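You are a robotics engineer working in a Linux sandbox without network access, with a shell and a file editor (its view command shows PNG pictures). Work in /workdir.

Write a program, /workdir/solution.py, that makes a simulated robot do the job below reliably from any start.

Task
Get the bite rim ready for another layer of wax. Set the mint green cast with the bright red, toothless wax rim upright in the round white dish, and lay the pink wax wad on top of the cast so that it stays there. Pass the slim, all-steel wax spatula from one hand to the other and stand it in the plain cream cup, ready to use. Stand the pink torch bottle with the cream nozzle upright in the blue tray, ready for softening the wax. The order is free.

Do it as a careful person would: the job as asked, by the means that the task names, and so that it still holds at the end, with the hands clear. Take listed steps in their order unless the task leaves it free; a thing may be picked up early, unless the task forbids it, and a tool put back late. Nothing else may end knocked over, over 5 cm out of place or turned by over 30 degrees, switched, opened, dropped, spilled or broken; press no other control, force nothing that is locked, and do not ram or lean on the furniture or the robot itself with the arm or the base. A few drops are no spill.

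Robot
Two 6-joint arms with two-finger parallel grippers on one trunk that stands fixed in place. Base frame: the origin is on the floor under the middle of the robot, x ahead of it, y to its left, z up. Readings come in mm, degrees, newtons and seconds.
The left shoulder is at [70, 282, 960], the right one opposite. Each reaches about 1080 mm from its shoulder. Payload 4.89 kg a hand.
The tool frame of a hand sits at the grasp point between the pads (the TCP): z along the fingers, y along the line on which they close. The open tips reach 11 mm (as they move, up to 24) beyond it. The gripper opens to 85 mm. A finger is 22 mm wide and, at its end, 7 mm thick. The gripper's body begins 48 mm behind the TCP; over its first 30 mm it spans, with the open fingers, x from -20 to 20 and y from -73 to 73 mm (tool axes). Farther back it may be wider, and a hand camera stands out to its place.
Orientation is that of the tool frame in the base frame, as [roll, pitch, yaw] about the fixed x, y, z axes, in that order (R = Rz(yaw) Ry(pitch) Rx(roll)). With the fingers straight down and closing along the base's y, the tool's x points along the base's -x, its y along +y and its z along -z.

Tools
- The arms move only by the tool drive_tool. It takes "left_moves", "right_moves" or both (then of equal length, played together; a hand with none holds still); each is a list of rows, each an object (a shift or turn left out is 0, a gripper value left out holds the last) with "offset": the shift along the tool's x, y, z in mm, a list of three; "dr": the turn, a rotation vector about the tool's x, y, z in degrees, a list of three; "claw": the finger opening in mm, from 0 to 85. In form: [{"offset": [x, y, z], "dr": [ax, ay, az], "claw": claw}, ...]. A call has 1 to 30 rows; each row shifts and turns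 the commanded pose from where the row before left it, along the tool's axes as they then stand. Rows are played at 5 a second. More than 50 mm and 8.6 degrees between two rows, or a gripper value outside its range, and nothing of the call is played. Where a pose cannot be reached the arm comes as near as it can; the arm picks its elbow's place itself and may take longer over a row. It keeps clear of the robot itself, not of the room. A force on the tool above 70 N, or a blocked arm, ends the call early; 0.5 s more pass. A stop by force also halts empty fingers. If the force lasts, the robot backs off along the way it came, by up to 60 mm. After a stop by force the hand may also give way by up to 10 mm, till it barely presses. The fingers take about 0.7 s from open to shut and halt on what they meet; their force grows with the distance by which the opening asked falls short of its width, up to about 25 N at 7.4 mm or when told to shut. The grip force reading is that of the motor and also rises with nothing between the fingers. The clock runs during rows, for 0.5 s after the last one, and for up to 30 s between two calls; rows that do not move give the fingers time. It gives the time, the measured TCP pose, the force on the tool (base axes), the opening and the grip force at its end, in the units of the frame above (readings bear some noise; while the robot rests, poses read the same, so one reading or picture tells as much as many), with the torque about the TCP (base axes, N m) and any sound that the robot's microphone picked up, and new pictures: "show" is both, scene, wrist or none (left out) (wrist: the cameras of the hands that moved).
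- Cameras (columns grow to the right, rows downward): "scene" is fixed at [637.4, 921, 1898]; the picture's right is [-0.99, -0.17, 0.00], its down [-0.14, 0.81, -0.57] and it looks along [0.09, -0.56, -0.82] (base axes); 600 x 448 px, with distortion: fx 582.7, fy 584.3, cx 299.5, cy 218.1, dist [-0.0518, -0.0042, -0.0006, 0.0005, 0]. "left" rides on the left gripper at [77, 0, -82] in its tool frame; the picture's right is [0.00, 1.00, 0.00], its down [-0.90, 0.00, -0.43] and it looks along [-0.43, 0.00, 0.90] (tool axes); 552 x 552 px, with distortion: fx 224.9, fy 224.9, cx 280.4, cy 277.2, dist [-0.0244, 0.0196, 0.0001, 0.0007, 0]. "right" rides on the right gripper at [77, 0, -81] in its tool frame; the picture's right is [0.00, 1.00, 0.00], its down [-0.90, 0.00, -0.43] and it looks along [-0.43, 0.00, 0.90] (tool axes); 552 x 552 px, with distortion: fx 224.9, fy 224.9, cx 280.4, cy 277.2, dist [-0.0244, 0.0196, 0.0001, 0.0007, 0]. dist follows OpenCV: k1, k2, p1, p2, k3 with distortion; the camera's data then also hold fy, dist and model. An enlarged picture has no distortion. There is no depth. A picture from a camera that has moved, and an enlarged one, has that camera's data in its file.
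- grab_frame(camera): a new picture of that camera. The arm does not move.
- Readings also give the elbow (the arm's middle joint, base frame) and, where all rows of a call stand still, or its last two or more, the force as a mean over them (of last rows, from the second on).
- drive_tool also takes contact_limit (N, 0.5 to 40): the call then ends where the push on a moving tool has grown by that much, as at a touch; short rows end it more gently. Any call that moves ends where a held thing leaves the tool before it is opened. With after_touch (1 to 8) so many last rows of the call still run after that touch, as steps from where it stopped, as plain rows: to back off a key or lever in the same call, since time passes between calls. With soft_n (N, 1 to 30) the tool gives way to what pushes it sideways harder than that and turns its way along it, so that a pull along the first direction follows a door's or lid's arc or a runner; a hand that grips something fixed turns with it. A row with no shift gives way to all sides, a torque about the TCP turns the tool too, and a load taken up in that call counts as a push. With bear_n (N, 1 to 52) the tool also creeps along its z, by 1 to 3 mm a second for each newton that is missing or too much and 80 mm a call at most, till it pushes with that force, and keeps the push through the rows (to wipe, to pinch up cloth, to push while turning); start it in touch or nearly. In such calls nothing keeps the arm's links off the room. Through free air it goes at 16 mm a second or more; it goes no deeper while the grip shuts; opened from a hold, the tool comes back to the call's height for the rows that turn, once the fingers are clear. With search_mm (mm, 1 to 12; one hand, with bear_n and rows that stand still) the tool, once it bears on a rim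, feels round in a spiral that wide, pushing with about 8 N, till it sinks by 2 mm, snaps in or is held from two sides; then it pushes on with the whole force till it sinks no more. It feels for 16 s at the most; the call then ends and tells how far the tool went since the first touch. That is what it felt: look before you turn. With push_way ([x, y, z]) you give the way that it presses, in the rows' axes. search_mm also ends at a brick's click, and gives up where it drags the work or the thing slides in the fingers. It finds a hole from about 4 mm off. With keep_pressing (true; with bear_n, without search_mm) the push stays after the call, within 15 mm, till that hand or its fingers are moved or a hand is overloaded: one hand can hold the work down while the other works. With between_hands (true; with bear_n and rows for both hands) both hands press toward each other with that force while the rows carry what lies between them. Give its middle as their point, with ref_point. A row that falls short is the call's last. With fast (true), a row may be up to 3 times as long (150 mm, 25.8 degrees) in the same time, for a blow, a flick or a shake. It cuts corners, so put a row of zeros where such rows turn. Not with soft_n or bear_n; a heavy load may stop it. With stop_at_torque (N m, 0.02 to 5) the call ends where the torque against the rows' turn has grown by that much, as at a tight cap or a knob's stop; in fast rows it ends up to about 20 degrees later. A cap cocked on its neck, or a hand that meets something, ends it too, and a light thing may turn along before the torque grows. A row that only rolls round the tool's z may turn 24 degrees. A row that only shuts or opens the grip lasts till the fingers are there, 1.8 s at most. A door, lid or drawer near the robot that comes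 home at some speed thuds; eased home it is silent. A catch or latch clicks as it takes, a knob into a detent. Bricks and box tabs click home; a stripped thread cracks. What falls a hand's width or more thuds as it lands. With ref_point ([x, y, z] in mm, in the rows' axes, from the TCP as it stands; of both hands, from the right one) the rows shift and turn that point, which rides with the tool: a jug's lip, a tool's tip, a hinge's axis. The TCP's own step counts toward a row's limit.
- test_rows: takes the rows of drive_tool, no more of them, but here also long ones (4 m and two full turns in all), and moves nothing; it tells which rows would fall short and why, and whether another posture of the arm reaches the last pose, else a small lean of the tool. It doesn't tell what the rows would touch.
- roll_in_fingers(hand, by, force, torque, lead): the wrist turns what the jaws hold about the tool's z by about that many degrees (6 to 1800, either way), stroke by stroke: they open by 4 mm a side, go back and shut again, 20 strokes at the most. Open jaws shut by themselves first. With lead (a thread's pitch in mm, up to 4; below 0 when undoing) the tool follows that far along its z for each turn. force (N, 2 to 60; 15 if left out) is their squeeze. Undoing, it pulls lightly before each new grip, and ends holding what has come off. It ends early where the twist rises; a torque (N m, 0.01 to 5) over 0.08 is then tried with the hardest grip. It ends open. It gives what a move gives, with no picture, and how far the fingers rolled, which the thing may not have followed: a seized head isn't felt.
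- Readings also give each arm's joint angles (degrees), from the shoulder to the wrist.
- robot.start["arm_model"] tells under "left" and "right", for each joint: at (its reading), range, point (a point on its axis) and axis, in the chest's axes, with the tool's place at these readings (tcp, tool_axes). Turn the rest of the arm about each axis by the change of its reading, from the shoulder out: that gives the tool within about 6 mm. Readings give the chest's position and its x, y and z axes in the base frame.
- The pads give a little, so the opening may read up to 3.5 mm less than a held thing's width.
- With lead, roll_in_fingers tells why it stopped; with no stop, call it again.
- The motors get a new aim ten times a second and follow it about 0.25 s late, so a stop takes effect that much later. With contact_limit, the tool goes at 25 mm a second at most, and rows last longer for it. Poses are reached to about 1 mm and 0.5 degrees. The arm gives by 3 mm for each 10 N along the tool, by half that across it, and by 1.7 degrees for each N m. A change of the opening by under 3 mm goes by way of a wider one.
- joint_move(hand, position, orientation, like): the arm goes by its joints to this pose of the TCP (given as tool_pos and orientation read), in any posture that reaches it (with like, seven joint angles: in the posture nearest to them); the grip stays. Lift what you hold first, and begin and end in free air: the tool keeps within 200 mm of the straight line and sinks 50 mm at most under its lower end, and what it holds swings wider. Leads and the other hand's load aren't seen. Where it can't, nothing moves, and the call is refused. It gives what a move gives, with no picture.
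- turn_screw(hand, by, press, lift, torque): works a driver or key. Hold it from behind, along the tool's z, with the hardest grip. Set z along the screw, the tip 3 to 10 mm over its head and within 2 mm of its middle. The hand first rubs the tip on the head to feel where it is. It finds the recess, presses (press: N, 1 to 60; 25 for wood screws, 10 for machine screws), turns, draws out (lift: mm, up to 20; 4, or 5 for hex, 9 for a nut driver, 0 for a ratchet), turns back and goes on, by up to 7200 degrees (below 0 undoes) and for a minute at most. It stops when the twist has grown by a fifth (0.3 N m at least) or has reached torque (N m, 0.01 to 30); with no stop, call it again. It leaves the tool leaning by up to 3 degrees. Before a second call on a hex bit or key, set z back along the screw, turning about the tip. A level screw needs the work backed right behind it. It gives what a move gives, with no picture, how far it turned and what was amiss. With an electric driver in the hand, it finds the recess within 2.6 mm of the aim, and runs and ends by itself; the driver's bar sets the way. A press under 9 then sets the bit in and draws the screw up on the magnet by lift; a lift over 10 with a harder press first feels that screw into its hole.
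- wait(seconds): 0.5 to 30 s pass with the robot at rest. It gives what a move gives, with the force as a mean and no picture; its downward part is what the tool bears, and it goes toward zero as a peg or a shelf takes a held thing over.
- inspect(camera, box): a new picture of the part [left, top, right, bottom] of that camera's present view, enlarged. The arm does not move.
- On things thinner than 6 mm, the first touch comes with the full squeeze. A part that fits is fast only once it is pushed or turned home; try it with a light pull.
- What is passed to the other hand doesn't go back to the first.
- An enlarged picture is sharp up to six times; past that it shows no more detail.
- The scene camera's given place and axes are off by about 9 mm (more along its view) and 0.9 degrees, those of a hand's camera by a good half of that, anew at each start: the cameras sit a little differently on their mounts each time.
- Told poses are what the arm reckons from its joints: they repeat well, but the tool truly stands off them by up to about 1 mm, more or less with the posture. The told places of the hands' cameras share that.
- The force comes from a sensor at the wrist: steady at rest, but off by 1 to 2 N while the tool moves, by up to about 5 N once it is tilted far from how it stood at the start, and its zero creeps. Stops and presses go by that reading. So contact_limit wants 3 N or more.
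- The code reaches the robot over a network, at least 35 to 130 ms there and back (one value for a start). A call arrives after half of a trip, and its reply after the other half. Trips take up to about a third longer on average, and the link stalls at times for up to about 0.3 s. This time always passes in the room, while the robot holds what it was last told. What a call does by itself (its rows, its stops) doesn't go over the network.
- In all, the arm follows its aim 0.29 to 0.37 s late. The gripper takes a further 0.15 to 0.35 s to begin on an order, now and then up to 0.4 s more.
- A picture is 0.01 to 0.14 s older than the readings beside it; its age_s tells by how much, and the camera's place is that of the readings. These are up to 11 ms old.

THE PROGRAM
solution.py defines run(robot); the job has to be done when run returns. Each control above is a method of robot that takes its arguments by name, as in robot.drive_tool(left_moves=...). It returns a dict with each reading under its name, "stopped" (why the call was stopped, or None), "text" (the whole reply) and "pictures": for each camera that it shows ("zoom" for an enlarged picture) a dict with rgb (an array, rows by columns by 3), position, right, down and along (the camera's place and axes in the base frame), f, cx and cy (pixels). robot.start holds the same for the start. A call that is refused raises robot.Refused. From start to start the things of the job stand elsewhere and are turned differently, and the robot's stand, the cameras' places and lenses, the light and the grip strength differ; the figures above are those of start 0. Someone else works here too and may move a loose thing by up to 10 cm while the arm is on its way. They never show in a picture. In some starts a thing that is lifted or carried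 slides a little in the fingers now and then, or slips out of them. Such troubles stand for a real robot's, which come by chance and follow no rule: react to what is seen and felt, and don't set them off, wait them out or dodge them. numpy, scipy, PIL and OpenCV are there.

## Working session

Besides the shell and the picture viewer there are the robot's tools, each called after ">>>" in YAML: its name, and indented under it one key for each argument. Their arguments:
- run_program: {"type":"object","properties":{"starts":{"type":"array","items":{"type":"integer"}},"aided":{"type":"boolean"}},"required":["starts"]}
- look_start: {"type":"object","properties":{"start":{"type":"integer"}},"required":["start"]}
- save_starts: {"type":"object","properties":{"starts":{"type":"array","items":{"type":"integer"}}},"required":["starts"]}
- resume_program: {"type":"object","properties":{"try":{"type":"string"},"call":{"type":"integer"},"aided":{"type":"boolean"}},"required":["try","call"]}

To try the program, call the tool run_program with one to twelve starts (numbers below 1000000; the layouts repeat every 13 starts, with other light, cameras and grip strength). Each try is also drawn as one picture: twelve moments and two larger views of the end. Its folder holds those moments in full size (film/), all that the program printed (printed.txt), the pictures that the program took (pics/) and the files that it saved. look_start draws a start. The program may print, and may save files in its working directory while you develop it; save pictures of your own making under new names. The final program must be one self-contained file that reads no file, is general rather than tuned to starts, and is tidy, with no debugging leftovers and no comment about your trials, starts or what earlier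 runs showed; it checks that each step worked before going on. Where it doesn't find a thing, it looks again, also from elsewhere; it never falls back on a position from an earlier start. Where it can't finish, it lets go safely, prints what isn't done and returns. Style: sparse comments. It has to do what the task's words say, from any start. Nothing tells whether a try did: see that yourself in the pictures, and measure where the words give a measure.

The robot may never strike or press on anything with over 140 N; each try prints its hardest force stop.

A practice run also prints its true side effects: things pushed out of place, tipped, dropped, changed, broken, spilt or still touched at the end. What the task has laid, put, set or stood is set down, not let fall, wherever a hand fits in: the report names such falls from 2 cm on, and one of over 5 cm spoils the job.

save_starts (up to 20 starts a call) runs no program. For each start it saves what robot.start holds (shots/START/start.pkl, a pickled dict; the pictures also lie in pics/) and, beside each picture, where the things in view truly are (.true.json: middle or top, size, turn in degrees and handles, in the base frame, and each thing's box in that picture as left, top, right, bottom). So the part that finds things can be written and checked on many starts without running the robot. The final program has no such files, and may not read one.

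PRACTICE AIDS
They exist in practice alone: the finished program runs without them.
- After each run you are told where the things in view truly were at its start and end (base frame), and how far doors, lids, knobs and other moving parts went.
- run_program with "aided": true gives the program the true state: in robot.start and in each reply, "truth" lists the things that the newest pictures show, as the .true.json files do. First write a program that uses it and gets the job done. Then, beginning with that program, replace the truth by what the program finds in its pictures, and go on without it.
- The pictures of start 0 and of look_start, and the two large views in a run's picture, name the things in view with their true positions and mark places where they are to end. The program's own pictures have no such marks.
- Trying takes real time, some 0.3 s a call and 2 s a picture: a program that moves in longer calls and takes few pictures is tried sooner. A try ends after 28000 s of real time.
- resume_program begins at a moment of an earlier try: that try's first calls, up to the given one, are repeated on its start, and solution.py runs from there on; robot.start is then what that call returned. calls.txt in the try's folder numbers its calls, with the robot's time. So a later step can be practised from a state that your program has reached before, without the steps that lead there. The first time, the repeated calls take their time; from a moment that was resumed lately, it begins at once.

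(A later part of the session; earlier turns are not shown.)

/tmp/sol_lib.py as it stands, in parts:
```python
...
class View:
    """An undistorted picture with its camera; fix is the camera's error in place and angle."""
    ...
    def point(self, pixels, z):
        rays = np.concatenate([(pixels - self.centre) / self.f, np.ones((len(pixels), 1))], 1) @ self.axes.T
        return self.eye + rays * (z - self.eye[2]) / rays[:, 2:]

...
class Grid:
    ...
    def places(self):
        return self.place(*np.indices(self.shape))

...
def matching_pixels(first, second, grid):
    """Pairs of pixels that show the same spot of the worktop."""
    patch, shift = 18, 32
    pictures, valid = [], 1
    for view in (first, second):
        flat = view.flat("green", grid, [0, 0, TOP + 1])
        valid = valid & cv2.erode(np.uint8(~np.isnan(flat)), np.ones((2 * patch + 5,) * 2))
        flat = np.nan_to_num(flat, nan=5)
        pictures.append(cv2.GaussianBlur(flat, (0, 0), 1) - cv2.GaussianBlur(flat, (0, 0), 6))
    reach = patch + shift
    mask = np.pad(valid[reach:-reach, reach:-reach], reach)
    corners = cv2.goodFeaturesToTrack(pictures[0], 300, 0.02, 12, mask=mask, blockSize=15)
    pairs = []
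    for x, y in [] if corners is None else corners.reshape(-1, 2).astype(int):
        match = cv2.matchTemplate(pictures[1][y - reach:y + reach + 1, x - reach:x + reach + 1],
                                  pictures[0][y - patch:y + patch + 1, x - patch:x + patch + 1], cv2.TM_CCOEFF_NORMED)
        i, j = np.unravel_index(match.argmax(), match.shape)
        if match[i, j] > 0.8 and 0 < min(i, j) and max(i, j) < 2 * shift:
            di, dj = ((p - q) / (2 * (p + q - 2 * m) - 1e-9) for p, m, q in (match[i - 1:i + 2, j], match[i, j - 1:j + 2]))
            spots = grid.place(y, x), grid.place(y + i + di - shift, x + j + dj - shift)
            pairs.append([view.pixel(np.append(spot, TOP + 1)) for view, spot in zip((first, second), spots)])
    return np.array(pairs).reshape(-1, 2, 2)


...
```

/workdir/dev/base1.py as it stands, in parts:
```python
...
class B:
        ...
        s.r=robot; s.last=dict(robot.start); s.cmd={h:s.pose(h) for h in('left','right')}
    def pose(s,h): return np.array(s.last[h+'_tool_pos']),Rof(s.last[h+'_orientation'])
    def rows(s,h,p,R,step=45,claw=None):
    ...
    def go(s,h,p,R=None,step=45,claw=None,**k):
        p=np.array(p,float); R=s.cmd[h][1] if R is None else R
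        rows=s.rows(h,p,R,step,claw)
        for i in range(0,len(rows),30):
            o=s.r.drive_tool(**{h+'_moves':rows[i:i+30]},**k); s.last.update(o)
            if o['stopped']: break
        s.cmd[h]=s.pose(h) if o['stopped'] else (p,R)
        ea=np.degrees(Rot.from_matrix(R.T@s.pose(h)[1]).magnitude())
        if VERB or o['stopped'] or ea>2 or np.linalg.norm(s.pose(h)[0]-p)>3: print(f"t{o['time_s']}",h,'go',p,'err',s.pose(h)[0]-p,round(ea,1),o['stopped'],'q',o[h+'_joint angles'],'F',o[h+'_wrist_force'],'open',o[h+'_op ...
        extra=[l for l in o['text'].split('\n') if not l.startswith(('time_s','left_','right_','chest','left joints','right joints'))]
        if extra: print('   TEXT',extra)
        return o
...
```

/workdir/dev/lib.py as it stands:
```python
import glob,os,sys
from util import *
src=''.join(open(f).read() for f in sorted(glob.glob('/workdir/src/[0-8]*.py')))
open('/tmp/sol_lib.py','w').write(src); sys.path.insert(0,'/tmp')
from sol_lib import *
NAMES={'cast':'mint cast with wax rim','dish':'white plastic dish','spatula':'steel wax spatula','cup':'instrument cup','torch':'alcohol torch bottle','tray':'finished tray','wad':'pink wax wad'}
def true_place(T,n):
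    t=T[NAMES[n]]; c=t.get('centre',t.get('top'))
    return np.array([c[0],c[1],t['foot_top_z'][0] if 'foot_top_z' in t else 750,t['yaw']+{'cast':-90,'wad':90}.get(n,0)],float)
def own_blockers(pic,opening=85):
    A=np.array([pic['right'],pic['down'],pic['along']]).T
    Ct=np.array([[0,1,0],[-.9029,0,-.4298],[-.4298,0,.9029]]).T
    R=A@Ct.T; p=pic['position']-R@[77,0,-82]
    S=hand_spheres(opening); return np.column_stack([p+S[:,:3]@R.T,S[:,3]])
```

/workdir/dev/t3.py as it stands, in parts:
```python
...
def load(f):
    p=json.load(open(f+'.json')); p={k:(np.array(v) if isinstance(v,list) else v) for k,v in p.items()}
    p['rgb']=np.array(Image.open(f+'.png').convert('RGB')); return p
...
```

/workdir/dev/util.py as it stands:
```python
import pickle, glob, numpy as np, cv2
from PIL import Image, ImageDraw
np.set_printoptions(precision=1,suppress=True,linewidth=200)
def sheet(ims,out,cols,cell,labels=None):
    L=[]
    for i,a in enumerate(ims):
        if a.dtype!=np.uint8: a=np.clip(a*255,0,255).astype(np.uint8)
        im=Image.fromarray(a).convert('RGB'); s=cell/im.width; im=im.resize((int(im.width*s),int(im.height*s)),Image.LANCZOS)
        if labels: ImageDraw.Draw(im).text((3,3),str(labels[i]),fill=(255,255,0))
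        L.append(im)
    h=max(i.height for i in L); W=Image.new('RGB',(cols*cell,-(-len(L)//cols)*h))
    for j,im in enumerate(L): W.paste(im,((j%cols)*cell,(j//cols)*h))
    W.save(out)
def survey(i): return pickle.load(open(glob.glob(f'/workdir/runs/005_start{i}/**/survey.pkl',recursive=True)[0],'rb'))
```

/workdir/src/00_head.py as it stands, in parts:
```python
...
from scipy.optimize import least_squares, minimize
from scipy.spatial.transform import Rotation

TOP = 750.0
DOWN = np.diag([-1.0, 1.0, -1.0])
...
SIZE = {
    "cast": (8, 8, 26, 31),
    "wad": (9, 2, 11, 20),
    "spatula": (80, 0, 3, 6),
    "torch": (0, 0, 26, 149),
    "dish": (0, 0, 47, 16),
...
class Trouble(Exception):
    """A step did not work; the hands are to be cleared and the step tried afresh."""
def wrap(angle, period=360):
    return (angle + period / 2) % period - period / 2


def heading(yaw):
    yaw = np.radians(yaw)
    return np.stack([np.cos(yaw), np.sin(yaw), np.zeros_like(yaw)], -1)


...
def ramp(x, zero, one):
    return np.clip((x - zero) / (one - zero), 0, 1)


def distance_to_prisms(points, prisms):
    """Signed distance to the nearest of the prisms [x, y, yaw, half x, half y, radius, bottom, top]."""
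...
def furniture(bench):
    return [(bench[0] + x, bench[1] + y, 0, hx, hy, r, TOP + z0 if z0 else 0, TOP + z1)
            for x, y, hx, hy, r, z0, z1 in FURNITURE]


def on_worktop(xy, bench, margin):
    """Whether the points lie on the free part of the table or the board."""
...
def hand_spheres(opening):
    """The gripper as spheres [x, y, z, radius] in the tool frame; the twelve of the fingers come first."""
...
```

View /workdir/start0/pics/000_scene.png

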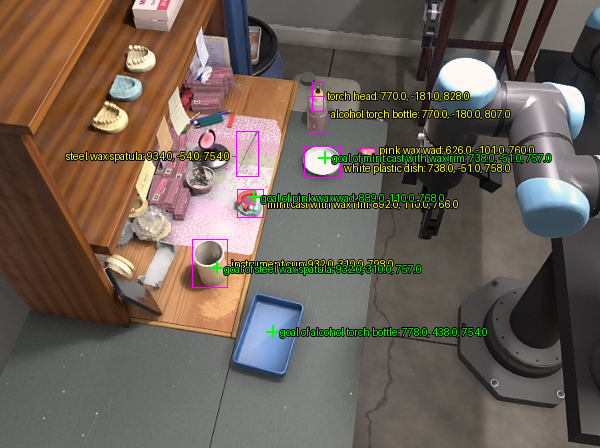

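```bash
cd /workdir/dev; cat > t5.py <<'E'
from lib import *
ims=[];L=[]
for i in (1,7,11):
    d=survey(i)
    for k in ('left0','left1','right0','right1'):
        ims.append(d['pics'][k]['rgb']); L.append(f'{i}{k}')
sheet(ims,'/workdir/pics/s1.png',4,480,L)
for i in range(12):
    d=survey(i); b=d['off'][:2]+[850,50]
    print(i,b,' '.join(f"{n}{np.round(true_place(d['truth'],n)[[0,1,3]]).astype(int)}" for n in NAMES))
E
python3 t5.py
```

```text
0 [850.  50.] cast[892 110   1] dish[738 -51 146] spatula[934 -54 -98] cup[ 932  310 -179] torch[ 770 -180  -90] tray[778 438 -95] wad[ 626 -101   -5]
1 [800.  50.] cast[ 842  174 -109] dish[ 678   60 -166] spatula[ 875 -119  -85] cup[833 371 156] torch[ 720 -180  -90] tray[628 303  68] wad[616 -71 150]
2 [800.  50.] cast[ 839   86 -113] dish[690  -2 -46] spatula[869 -74 -75] cup[892 296  14] torch[ 720 -180  -90] tray[646 330  77] wad[557  37 222]
3 [750. 100.] cast[827 171 -70] dish[518  51  -7] spatula[800 -53 -79] cup[ 795  423 -172] torch[ 670 -130  -90] tray[577 403 -51] wad[722  34 203]
4 [ 750. -100.] cast[ 862   56 -102] dish[ 517 -292  -96] spatula[ 809 -211 -117] cup[864 160  62] torch[ 670 -330  -90] tray[ 622  289 -101] wad[ 763 -359  150]
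5 [850. 100.] cast[ 891  216 -197] dish[721 145 -74] spatula[882 -26  92] cup[ 918  431 -112] torch[ 770 -130  -90] tray[740 419 -57] wad[600 104 111]
6 [700.  50.] cast[ 787  204 -178] dish[ 527    8 -128] spatula[738 -69  84] cup[749 384 141] torch[ 620 -180  -90] tray[561 304 -47] wad[ 527 -150  204]
7 [ 750. -100.] cast[ 887   22 -196] dish[632 -99 -49] spatula[ 827 -226   94] cup[ 792  187 -140] torch[ 670 -330  -90] tray[588  95 137] wad[ 626 -227  104]
8 [850. 100.] cast[950 223 -77] dish[671 110  92] spatula[922 -79 106] cup[907 458  71] torch[ 770 -130  -90] tray[731 428 -74] wad[766  29 -86]
9 [800. -50.] cast[ 890   85 -249] dish[ 620 -134  123] spatula[ 862 -140  -93] cup[876 240 -16] torch[ 720 -280  -90] tray[706 186 -46] wad[ 843 -325  195]
10 [900.   0.] cast[943  52  75] dish[695 -12  57] spatula[ 959 -153   65] cup[967 349 165] torch[ 820 -230  -90] tray[769 334 132] wad[ 816 -127   31]
11 [700.   0.] cast[ 781  163 -200] dish[632  -6 120] spatula[ 777 -126   94] cup[ 794  308 -116] torch[ 620 -230  -90] tray[591 214 114] wad[477 -81 249]
```

View /workdir/pics/s1.png

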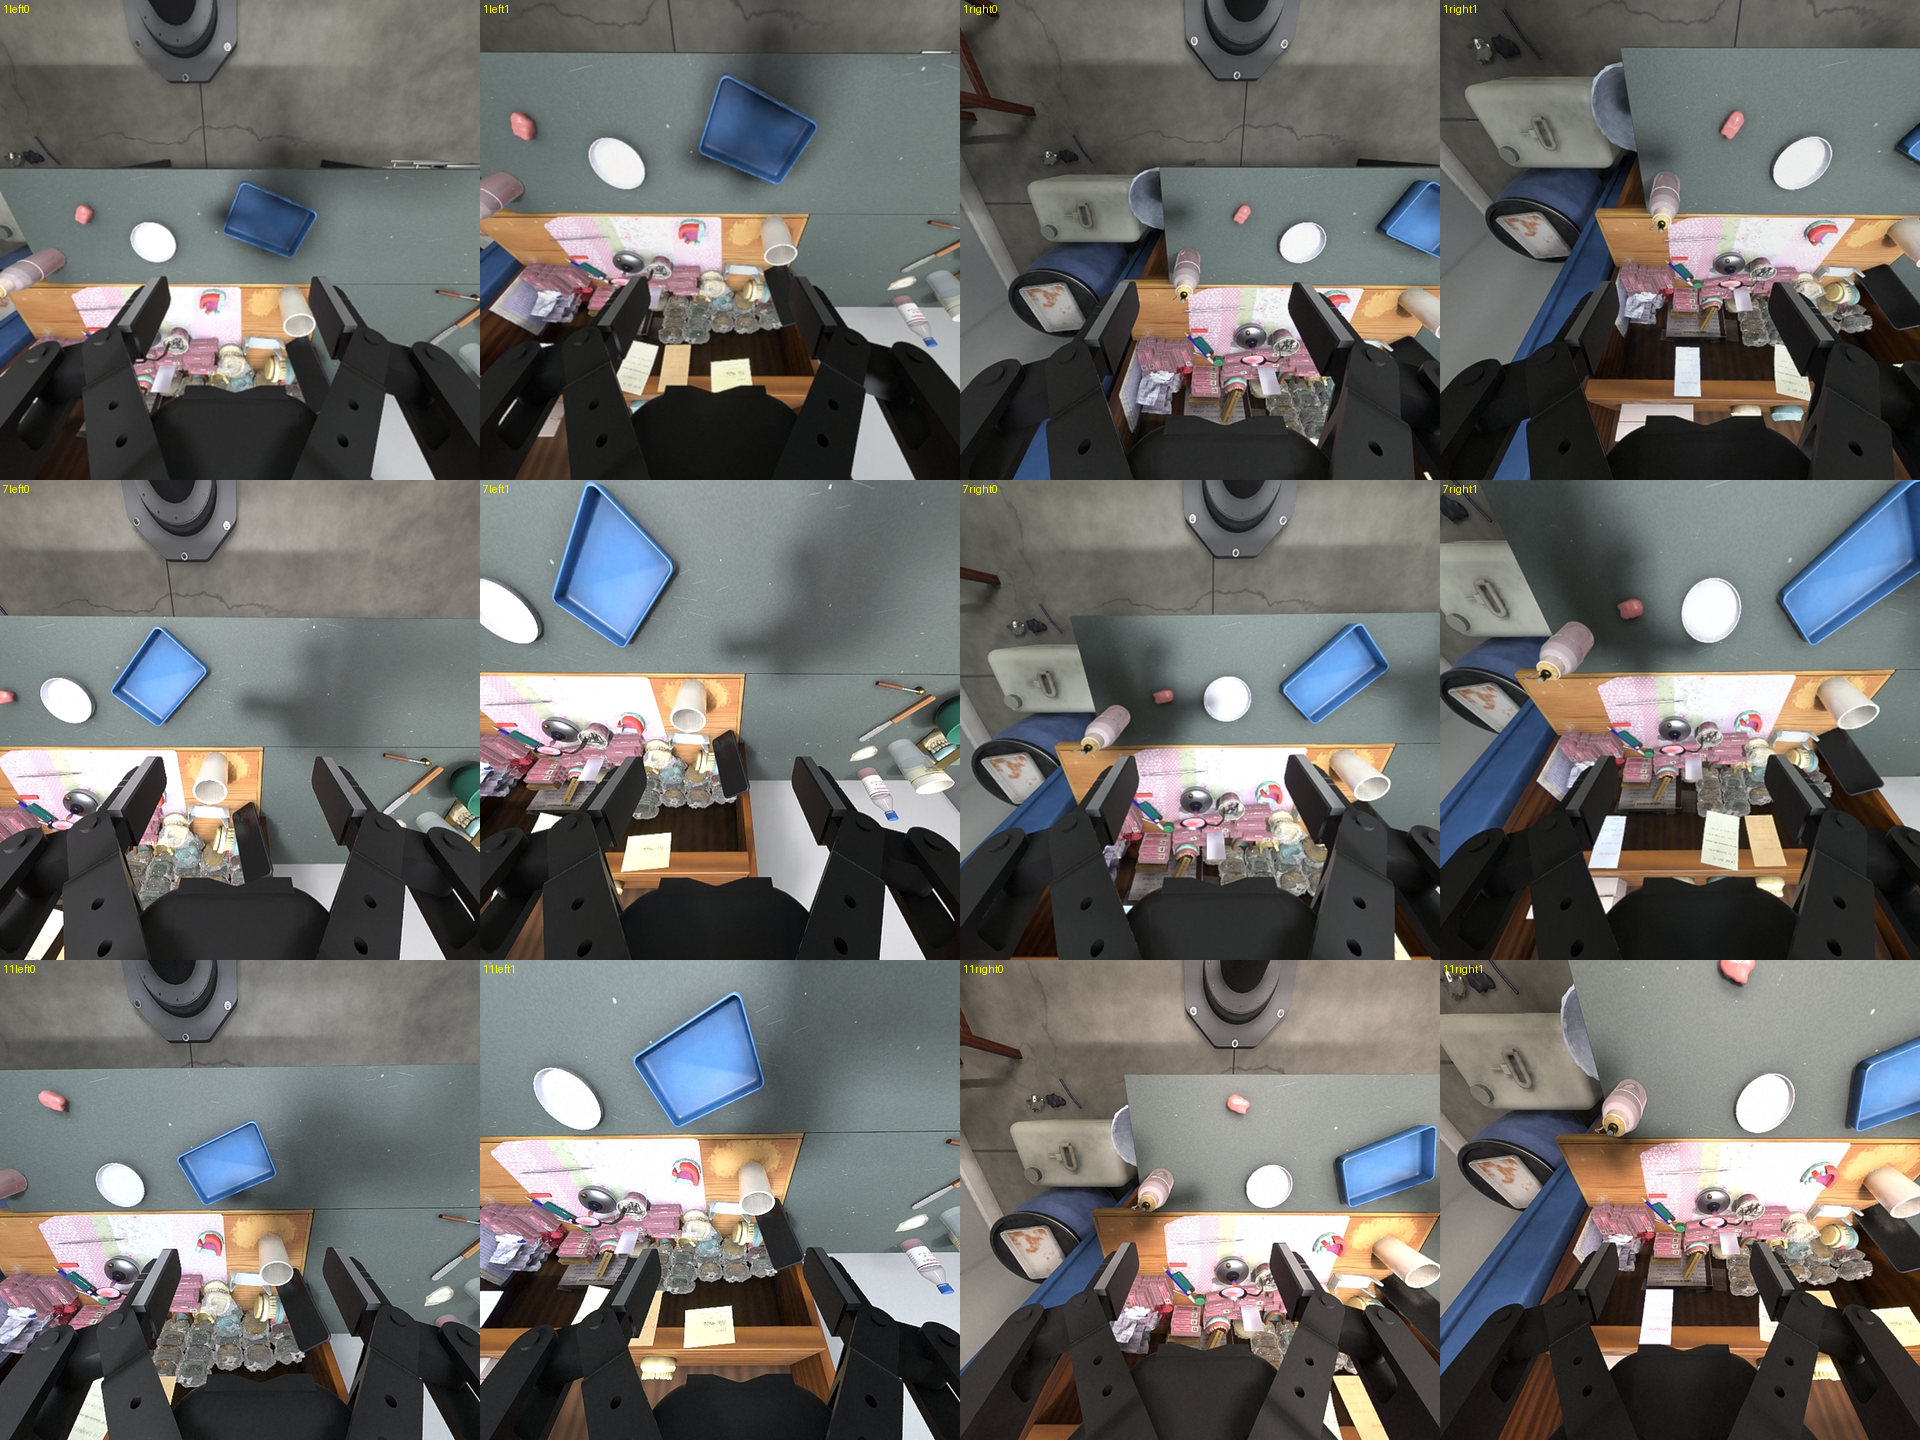

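```bash
cd /workdir; cat > src/20_motion.py <<'E'


# ---------------------------------------------------------------- moving

# A held thing: its foot and the spheres of its outline in the tool frame, its yaw against the hand's, its width.
Load = namedtuple("Load", "name foot turn spheres width")


def attitude(poses):
    angles = np.asarray(poses, float)[..., [4, 5, 3]] * [-1, 1, 1]
    matrices = Rotation.from_euler("yxz", angles.reshape(-1, 3), degrees=True).as_matrix()
    return matrices.reshape(angles.shape + (3,)) @ DOWN


def pose_with(point, angles, in_tool):
    """The pose with these angles that brings the spot in_tool to the point."""
    pose = np.r_[point, angles].astype(float)
    return shifted(pose, -attitude(pose) @ in_tool)


def shifted(pose, shift):
    return pose + np.r_[shift, 0, 0, 0]


def raised(pose, height):
    return shifted(pose, [0, 0, height])


def backed(pose, distance):
    return shifted(pose, -distance * attitude(pose)[:, 2])


def between(waypoints, step, turn=8.0):
    poses = [waypoints[0]]
    for a, b in zip(waypoints, waypoints[1:]):
        count = np.ceil(max(np.linalg.norm((b - a)[:3]) / step, np.abs(b - a)[3:].sum() / turn) - 1e-3)
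        poses.extend(np.linspace(a, b, int(count) + 1)[1:])
    return np.array(poses)


def in_base(poses, spheres):
    centres = poses[..., None, :3] + spheres[:, :3] @ np.swapaxes(attitude(poses), -1, -2)
    return np.concatenate([centres, np.broadcast_to(spheres[:, 3:], centres.shape[:-1] + (1,))], -1)


def arm_at(sign, poses):
    """For each pose the spheres of wrist and forearm, and how far (in mm or degrees) the arm is from its limits."""
    axes = attitude(poses)
    shoulder = np.array([60.0, 420 * sign, 960])
    wrist = poses[:, :3] - 242 * axes[..., 2] - shoulder
    bearing = np.degrees(np.arctan2(wrist[:, 1], wrist[:, 0])
                         + sign * np.arcsin(134 / np.maximum(np.hypot(wrist[:, 0], wrist[:, 1]), 134)))
    ahead, aside = heading(bearing), heading(bearing + 90)
    link = np.cross(aside, axes[..., 2])
    bend = np.linalg.norm(link, axis=1)
    knuckle = wrist + 100 * link / bend[:, None]
    far, high = (knuckle * ahead).sum(1), knuckle[:, 2]
    span = np.hypot(far, high)
    rise = np.arctan2(high, far) + np.arccos(np.clip((span ** 2 + 425 ** 2 - 392 ** 2) / (850 * span), -1, 1))
    elbow = 425 * (ahead * np.cos(rise)[:, None] + np.outer(np.sin(rise), [0, 0, 1]))
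    outer = knuckle + 127 * sign * aside
    centres = [wrist, knuckle, (knuckle + outer) / 2] + [outer + k * (elbow - outer) for k in np.linspace(0, 1, 6)]
    spheres = np.concatenate([shoulder + np.stack(centres, 1), np.full((len(poses), len(centres), 1), 52.0)], -1)
    roll = np.degrees(np.arctan2((link * axes[..., 1]).sum(1), (link * axes[..., 0]).sum(1)))
    roll = wrap(roll - (poses[:, 3] - bearing)) + poses[:, 3] - bearing
    return spheres, np.min([808 - span, span - 200, 168 - np.abs(roll), 100 * (bend - 0.35)], 0)


class Hand:
    """One arm with its gripper and camera."""

    def __init__(self, robot, readings, side):
        self.robot, self.readings, self.side = robot, readings, side
        self.sign = 1 if side == "left" else -1
        self.yaw, self.load, self.fix = 0.0, None, np.zeros(6)
        self.first_picture, self.first_pose = robot.start["pictures"][side], self.pose

    @property
    def pose(self):
        axes = Rotation.from_euler("xyz", self.readings[self.side + "_orientation"], degrees=True).as_matrix()
        back, lean, yaw = Rotation.from_matrix(axes @ DOWN).as_euler("yxz", degrees=True)
        return np.r_[self.readings[self.side + "_tool_pos"], self.yaw + wrap(yaw - self.yaw), -back, lean]

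    @property
    def opening(self):
        return self.readings[self.side + "_opening"]

    def holds(self, width):
        return self.readings[self.side + "_grasp_force"] > 3 and self.opening > max(0.6 * width - 2, 0.8)

    def spheres(self, poses=None, opening=None, loaded=True):
        """Hand, load and arm as spheres in the base frame, and the arm's slack, for each of the poses."""
        poses = np.atleast_2d(self.pose if poses is None else poses)
        own = hand_spheres(self.opening if opening is None else opening)
        if self.load and loaded:
            own = np.vstack([own, self.load.spheres])
        arm, slack = arm_at(self.sign, poses)
        return np.concatenate([in_base(poses, own), arm], 1), slack

    def camera(self):
        """The camera as it stands now, without a picture."""
        first, turn = self.first_picture, attitude(self.pose) @ attitude(self.first_pose).T
        return View({**first, **{axis: turn @ first[axis] for axis in ("right", "down", "along")},
                     "position": self.pose[:3] + turn @ (first["position"] - self.first_pose[:3])}, self.fix)

    def play(self, rows, **options):
        reply = self.robot.drive_tool(**{self.side + "_moves": rows}, **options)
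        self.readings.update(reply)
        self.yaw = self.pose[3]
        return reply["stopped"]

    def follow(self, waypoints, step, claw=None, **options):
        """Drives through the waypoints; returns why the move was stopped, if it was."""
        poses = between([self.pose, *waypoints], step)
        axes = attitude(poses)
        rows = [{"offset": (axes[i].T @ (poses[i + 1] - poses[i])[:3]).tolist(),
                 "dr": Rotation.from_matrix(axes[i].T @ axes[i + 1]).as_rotvec(degrees=True).tolist()}
                for i in range(len(poses) - 1)] + [{"offset": [0, 0, 0]}]
        if claw is not None:
            rows[0]["claw"] = float(claw)
        for first in range(0, len(rows), 30):
            aim = poses[min(first + 30, len(poses) - 1)]
            self.yaw = (self.yaw + aim[3]) / 2
            stopped = self.play(rows[first:first + 30], **options)
            if self.load and not self.holds(self.load.width):
                raise Trouble(f"the {self.load.name} slipped from the {self.side} hand")
            if stopped:
                return stopped
            if np.abs(self.pose - aim).max() > 8:
                raise Trouble(f"the {self.side} arm fell short of its aim")
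        return None

    def go(self, *waypoints, step=45, claw=None):
        stopped = self.follow(waypoints, min(step, 28) if self.load else step, claw)
        if stopped:
            raise Trouble(f"the {self.side} arm was stopped: {stopped}")

    def feel(self, goal, step=8, limit=4):
        """A slow straight move that ends at a touch; returns whether there was one."""
        return self.follow([goal], step, contact_limit=limit) is not None

    def grip(self, opening):
        self.play([{"claw": float(np.clip(opening, 0, 85))}, {"offset": [0, 0, 0]}])

    def let_go(self, room):
        self.load = None
        self.grip(self.opening + room)


class Bench:
    """What is known of the bench and its things, and the ways between them."""

    def __init__(self, hands):
        self.hands, self.origin, self.places = hands, None, {}

    def other(self, hand):
        return next(other for other in self.hands if other is not hand)

    def prism(self, name):
        x, y, z, yaw = self.places[name]
        half_x, half_y, radius, height = SIZE[name]
        if name == "spatula" and z > TOP + 4:
            half_x, radius, height = 0, 60, 165
        return x, y, yaw, half_x, half_y, radius, TOP, z + height

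    def prisms(self, skip=()):
        skip = set(skip) | {hand.load.name for hand in self.hands if hand.load}
        table = [] if "table" in skip else [(self.origin[0], 0, 0, 280, 2000, 0, 0, TOP)]
        return furniture(self.origin) + table + [self.prism(name) for name in self.places if name not in skip]

    def gaps(self, hand, poses, opening=None, skip=()):
        """For each pose, how far the arm is from everything else; -inf where it cannot take the pose."""
        spheres, slack = hand.spheres(poses, opening, "load" not in skip)
        gaps = (distance_to_prisms(spheres[..., :3], self.prisms(skip)) - spheres[..., 3]).min(1)
        if "arm" not in skip:
            other = self.other(hand).spheres()[0][0]
            apart = cdist(spheres[..., :3].reshape(-1, 3), other[:, :3]) - other[:, 3]
            gaps = np.minimum(gaps, (apart.min(1).reshape(len(gaps), -1) - spheres[..., 3]).min(1) / 2)
        return np.where(slack > 0, np.minimum(gaps, 12 + slack / 2), -np.inf)

    def risk(self, hand, waypoints, opening=None, skip=()):
        gap = self.gaps(hand, between(waypoints, 15), opening, skip).min()
        return 200 * ramp(gap, 25, 0) ** 2 if gap > 1 else np.inf

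    def route(self, hand, goal, opening=None):
        """Two waypoints on the way to the goal: high for an empty hand, low and over the worktop with a load."""
        start = hand.pose
        aside = heading(np.degrees(np.arctan2(*(goal - start)[1::-1])) + 90)
        bends = [k * aside for k in (0, 50, -50, 100, -100, 160, -160)] + [np.array([-90, 0, 0])]
        plans = []
        for lift, bend, share in itertools.product((0, 15, 30, 55, 90, 130, 190), bends, (0, 0.15, 0.35)):
            vias = [np.r_[(near + share * (far - near))[:3] + bend, near[3:]] for near, far in ((start, goal), (goal, start))]
            for via in vias:
                via[2] = max(via[2], min(start[2], goal[2]) + lift)
            poses = between([start, *vias, goal], 14, 6)
            steps = np.r_[0, np.linalg.norm(np.diff(poses, axis=0), axis=1)]
            if hand.load:
                foot = in_base(poses, np.append(hand.load.foot, 0)[None])[:, 0, :3]
                price = 1 + (foot[:, 2] - TOP) / 30 + 20 * ~on_worktop(foot, self.origin, 30)
            else:
                price = 1 + 3 * ramp(poses[:, 2], 930, 860)
            plans.append((steps @ price, len(plans), vias, poses, steps))
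        least = min(1, self.gaps(hand, start, opening)[0] - 1.5)
        best, chosen = np.inf, None
        for cost, _, vias, poses, steps in sorted(plans):
            if cost >= best:
                break
            gaps = self.gaps(hand, poses, opening)
            cost += 60 * steps @ ramp(gaps, 18 if hand.load else 30, 0) ** 2
            if gaps[1:].min(initial=np.inf) > least and cost < best:
                best, chosen = cost, vias
        if chosen is None:
            raise Trouble(f"no free way for the {hand.side} hand")
        return chosen

    def move(self, hand, goal, opening=None):
        widest = None if opening is None else max(opening, hand.opening)
        hand.go(*self.route(hand, goal, widest), goal, claw=opening)
E
sed -i 's/^from scipy.spatial.transform import Rotation/from scipy.spatial.distance import cdist\nfrom scipy.spatial.transform import Rotation/' src/00_head.py
cd dev; cat > t6.py <<'E'
from lib import *
import re
S=pickle.load(open('/workdir/shots/0/start.pkl','rb'))
print([k for k in S.keys()])
print(S['pictures']['left'].keys())
for i in range(0,20,3):
    S=pickle.load(open(f'/workdir/shots/{i}/start.pkl','rb'))
    class R: start=S
    for side in('left','right'):
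        h=Hand(R,dict(S),side); sp,sl=h.spheres()
        print(i,side,h.pose,sp[0,-1,:3],S[side+'_elbow'],sl,S['chest position'])
E
python3 t6.py; grep -h "go \[" ../runs/00[2-5]*/printed.txt | head -40
```

```text
['stopped', 'text', 'time_s', 'left_tool_pos', 'left_orientation', 'left_wrist_force', 'left_ft_torque', 'left_opening', 'left_grasp_force', 'left_joint angles', 'left_elbow', 'right_tool_pos', 'right_orientation', 'right_wrist_force', 'right_ft_torque', 'right_opening', 'right_grasp_force', 'right_joint angles', 'right_elbow', 'chest position', 'chest axes', 'pictures', 'arm_model']
dict_keys(['position', 'right', 'down', 'along', 'f', 'cx', 'cy', 'fy', 'dist', 'model', 'age_s', 'rgb'])
0 left [ 517.   319.9 1105.5    0.     0.     0. ] [  18.   416.8 1382.9] [19.2, 409.9, 1383.0] [65.] [-0.1, -0.1, 959.9]
0 right [ 532.6 -173.2 1100.5   -0.2    0.1    0.1] [  85.1 -414.2 1384.2] [84.1, -406.9, 1383.8] [65.] [-0.1, -0.1, 959.9]
3 left [ 547.2  413.8 1084.     0.     0.1    0. ] [  41.1  414.9 1384.5] [42.8, 407.9, 1385.0] [65.] [-0.0, 0.1, 959.9]
3 right [ 556.6  -64.8 1105.7   -0.1    0.     0.1] [ 156.  -379.5 1372. ] [152.9, -373.2, 1372.0] [65.] [-0.0, 0.1, 959.9]
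6 left [ 499.7  255.3 1078.5    0.1   -0.     0. ] [  23.2  422.5 1383.4] [22.0, 416.1, 1383.0] [65.] [-0.1, 0.2, 959.8]
6 right [ 541.6 -144.  1153.4    0.     0.     0. ] [ 105.1 -407.2 1382.4] [103.0, -400.0, 1382.2] [65.] [-0.1, 0.2, 959.8]
9 left [ 625.4  262.2 1098.1    0.    -0.     0. ] [ 141.2  416.6 1377.2] [141.0, 410.0, 1377.1] [65.] [-0.1, -0.0, 960.0]
9 right [ 521.5 -207.2 1148.     0.    -0.     0. ] [  58.3 -420.3 1385. ] [57.1, -412.9, 1384.9] [65.] [-0.1, -0.0, 960.0]
12 left [ 554.2  249.4 1110.6    0.    -0.     0. ] [  74.6  418.9 1384.7] [73.9, 411.8, 1385.0] [65.] [0.0, -0.0, 959.8]
12 right [ 595.3 -267.7 1165.2    0.     0.     0. ] [ 108.9 -418.3 1382.2] [108.8, -410.9, 1382.0] [65.] [0.0, -0.0, 959.8]
15 left [ 562.2  352.5 1118.9    0.    -0.     0. ] [  57.4  419.7 1385. ] [58.1, 412.9, 1385.1] [65.] [0.0, -0.1, 959.9]
15 right [ 612.6 -152.3 1072.1    0.     0.     0. ] [ 168.3 -394.5 1370.2] [167.0, -388.0, 1370.1] [65.] [0.0, -0.1, 959.9]
18 left [ 601.8  361.2 1154.7    0.     0.     0. ] [  96.1  425.1 1383.4] [96.8, 418.0, 1383.1] [65.] [0.0, 0.1, 959.9]
18 right [ 558.1  -50.3 1079.1    0.    -0.     0.1] [ 166.2 -372.6 1368.8] [163.0, -366.0, 1368.9] [65.] [0.0, 0.1, 959.9]
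left go [860. 110. 900.] -> [859.9, 109.8, 900.7] [-180.0, 0.0, 180.0] None [12.2, 57.4, 0.0, 39.3, 96.7, 90.0, 12.2] [-0.4, 0.2, -0.6] 85.3
left go [ 600.  320. 1050.] -> [601.4, 320.5, 1048.8] [-180.0, -0.1, 180.0] None [-3.7, 7.2, 0.0, 96.2, 103.3, 90.0, -3.7] [0.1, -0.4, -0.5] 85.3
right go [880. -54. 900.] -> [879.8, -53.9, 900.7] [-180.0, 9.7, 179.9] None [16.2, 58.8, 0.0, 39.5, 107.7, 92.7, 16.1] [-0.3, -0.3, 0.7] 85.3
right go [ 700. -100.  980.] -> [699.1, -100.6, 978.1] [179.8, 0.7, 179.9] None [15.8, 31.3, 0.0, 74.1, 106.2, 90.0, 15.9] [-0.4, 0.0, 0.3] 85.3
right go [ 626. -101.  860.] -> [625.7, -101.1, 861.2] [180.0, -0.4, -179.6] None [17.4, 30.3, 0.0, 94.4, 124.3, 89.9, 17.1] [0.1, -0.1, 0.1] 85.3
right go [ 660. -180.  900.] -> [660.1, -180.2, 900.8] [-179.9, 49.8, 179.7] None [13.9, 30.0, 0.0, 122.2, 201.1, 100.8, 9.3] [-2.1, -0.6, 1.3] 85.3
t3.7 left go [ 560.  250. 1000.] err [-0.4  0.1  0.6] 0.1 None q [-21.1, 10.3, 0.0, 112.8, 85.4, 32.3, -132.4] F [1.3, 1.2, -1.0] open 85.3 0.0
t6.3 right go [ 560. -100. 1000.] err [-0.4 -0.3  0.2] 0.2 None q [19.5, 14.7, 0.0, 94.5, 109.3, 90.0, 19.7] F [0.3, -0.2, 0.2] open 85.3 0.0
t10.7 right go [ 560. -100. 1000.] err [-0.2 -0.3  0.1] 0.0 None q [19.6, 14.7, 0.0, 94.5, 109.2, 90.0, 109.5] F [0.0, 0.2, -0.1] open 85.3 0.0
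t17.6 left go [ 560.  350. 1050.] err [-0.3 -0.2  0.5] 0.3 None q [-7.4, 0.6, 0.0, 103.1, 104.0, 90.0, -7.4] F [-0.4, -0.1, -0.3] open 85.3 0.0
t20.9 right go [640.  60. 900.] err [0.  0.1 0.9] 0.1 None q [29.4, 40.4, 0.0, 70.7, 111.0, 90.1, 29.5] F [0.0, -0.2, 0.2] open 5.2 0.0
t23.6 right go [640.  60. 785.] err [0.4 0.2 0.9] 0.2 None q [29.4, 47.9, 0.0, 75.8, 123.6, 90.1, 29.6] F [-0.2, 0.1, 0.4] open 0.0 17.8
t25.8 right go [640.  60. 755.] err [ 0.3  0.3 19.6] 0.2 stopped in row 8 (right hand): the force on the tool changed by as much as was asked; the commanded pose now lies on the row's line, as far along as the tool got q [29.4, 48.7, 0.0, 76.0, 124.7, 90.1, 29.6] F [-0.3, 0.0, 1.1] open 0.0 17.7
t27.9 right go [640.  60. 790.] err [0.2 0.3 0.4] 0.1 None q [29.4, 47.5, 0.0, 75.8, 123.3, 90.1, 29.6] F [0.0, 0.1, -0.2] open 0.0 18.3
t31.6 right go [640.  60. 785.] err [ 0.1  0.1 -0.1] 0.0 None q [29.4, 47.9, 0.0, 75.9, 123.8, 90.1, 29.6] F [-0.3, 0.3, 0.5] open 20.0 0.0
t33.6 right go [640.  60. 755.] err [ 0.2  0.1 20. ] 0.0 stopped in row 7 (right hand): the force on the tool changed by as much as was asked; the commanded pose now lies on the row's line, as far along as the tool got q [29.4, 48.7, 0.0, 76.1, 124.8, 90.1, 29.6] F [-0.1, 0.2, 0.8] open 20.0 0.1
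t35.8 right go [640.  60. 790.] err [0.  0.2 0.3] 0.1 None q [29.4, 47.5, 0.0, 75.8, 123.3, 90.1, 29.6] F [-0.1, 0.1, 0.4] open 20.0 0.0
t39.2 right go [640.  60. 785.] err [-0.1  0.   0. ] 0.0 None q [29.4, 47.9, 0.0, 75.9, 123.8, 90.1, 29.6] F [0.0, 0.2, 0.4] open 40.0 0.0
t41.4 right go [640.  60. 755.] err [-0.1  0.3 18.4] 0.1 stopped in row 8 (right hand): the force on the tool changed by as much as was asked; the commanded pose now lies on the row's line, as far along as the tool got q [29.4, 48.8, 0.0, 76.2, 125.0, 90.1, 29.6] F [0.1, -0.2, 0.8] open 40.0 0.0
t43.5 right go [640.  60. 790.] err [-0.1 -1.   0. ] 0.0 None q [29.3, 47.4, 0.0, 76.0, 123.4, 90.1, 29.5] F [-0.1, -0.2, -0.1] open 40.0 0.2
t47.1 right go [640.  60. 785.] err [-0.2 -0.9 -0.2] 0.1 None q [29.3, 47.8, 0.0, 76.1, 123.9, 90.1, 29.5] F [-0.1, -0.3, 0.5] open 60.1 0.0
t49.7 right go [640.  60. 755.] err [-0.2 -0.8 14.8] 0.0 stopped in row 10 (right hand): the force on the tool changed by as much as was asked; the commanded pose now lies on the row's line, as far along as the tool got q [29.3, 49.0, 0.0, 76.4, 125.4, 90.1, 29.5] F [-0.1, -0.6, 1.3] open 60.1 0.0
t51.9 right go [640.  60. 790.] err [-0.2  0.   0. ] 0.0 None q [29.4, 47.5, 0.0, 75.9, 123.4, 90.1, 29.6] F [0.1, -0.3, 0.3] open 60.1 0.0
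t55.3 right go [640.  60. 785.] err [-0.3  0.  -0.5] 0.1 None q [29.4, 47.9, 0.0, 76.0, 123.9, 90.1, 29.6] F [-0.2, 0.0, 0.6] open 84.8 0.0
t58.6 right go [640.  60. 755.] err [-0.5 -0.1  7. ] 0.1 stopped in row 14 (right hand): the force on the tool changed by as much as was asked; the commanded pose now lies on the row's line, as far along as the tool got q [29.4, 49.7, 0.0, 76.5, 126.1, 90.1, 29.6] F [-0.1, -0.1, 0.9] open 84.8 0.4
t60.7 right go [640.  60. 790.] err [0.9 0.4 0.3] 0.1 None q [29.4, 47.6, 0.0, 75.6, 123.2, 90.1, 29.6] F [0.1, 0.2, 0.1] open 84.8 0.1
t64.1 right go [ 640. -100. 1050.] err [ 1.  -0.3 -0.7] 0.1 None q [17.2, 22.4, 0.0, 76.6, 99.1, 90.1, 17.4] F [-0.2, -0.1, 0.0] open 84.8 0.2
t66.8 left go [852. 110. 950.] err [ 0.  -0.6  1.8] 0.2 None q [14.1, 42.7, 0.0, 68.7, 135.7, 96.0, 12.7] F [-0.8, -0.1, 0.0] open 85.3 0.0
t68.3 left go [832. 110. 850.] err [ 0.9 -0.6  1.7] 0.1 None q [14.5, 47.0, 0.0, 77.1, 148.6, 96.2, 13.0] F [-0.8, 0.2, 0.3] open 85.3 0.1
t69.8 left go [852. 110. 950.] err [-0.1 -0.5  1.6] 0.3 None q [14.1, 42.7, 0.0, 68.9, 136.1, 96.0, 12.7] F [-1.3, -0.6, -0.6] open 85.3 0.0
t72.3 left go [872.  144.6 950. ] err [ 0.6 -0.3  1.6] 0.4 None q [3.9, 44.9, 0.0, 62.4, 122.3, 69.3, -53.4] F [0.7, -0.4, -0.5] open 85.3 0.1
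t73.8 left go [862. 162. 850.] err [ 0.9 -0.3  1.8] 0.5 None q [2.6, 48.8, 0.0, 70.9, 134.4, 68.9, -54.6] F [0.2, -0.5, -0.3] open 85.3 0.0
t75.5 left go [872.  144.6 950. ] err [0.1 0.1 2. ] 0.5 None q [3.9, 44.8, 0.0, 62.6, 122.4, 69.3, -53.3] F [0.3, -1.0, -0.9] open 85.3 0.1
t78.0 left go [905.7 147.6 950. ] err [-1.4 -0.4  1.6] 0.6 None q [2.7, 72.0, 0.0, 4.4, 69.1, 66.1, -108.7] F [0.4, -0.2, -1.0] open 85.3 0.0
t79.2 left go [912.5 166.4 880. ] err [-0.1 -0.1  1.8] 0.5 None q [1.5, 69.6, 0.0, 19.4, 81.1, 66.2, -110.0] F [0.1, 0.0, -0.4] open 85.3 0.0
t81.1 left go [905.7 147.6 950. ] err [-0.9 -0.2  1.6] 0.6 None q [2.7, 72.7, 0.0, 2.8, 68.3, 66.1, -108.7] F [0.6, -0.4, -0.9] open 85.3 0.0
t85.5 left go [892. 110. 950.] err [-0.4 -0.5  1.7] 0.5 None q [13.7, 57.4, 0.0, 34.4, 99.6, 96.8, 43.1] F [-0.7, 0.2, -0.5] open 85.3 0.1
t87.6 left go [892. 110. 900.] err [ 0.3 -0.2  1.8] 0.3 None q [14.5, 65.3, 0.0, 24.7, 91.2, 99.9, 84.3] F [-0.1, 0.2, 0.4] open 85.3 0.0
t89.6 left go [930. 110. 950.] err [-16.2   0.7 -17.9] 27.4 None q [12.4, 73.0, 0.0, 4.6, 80.2, 93.7, 39.3] F [-0.2, -0.7, -0.3] open 85.3 0.2
t91.1 left go [950. 110. 860.] err [-13.3  14.7 -16.8] 27.5 None q [11.3, 77.7, 0.0, 8.1, 88.5, 93.6, 38.3] F [-0.3, -0.1, -0.3] open 85.3 0.1
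```

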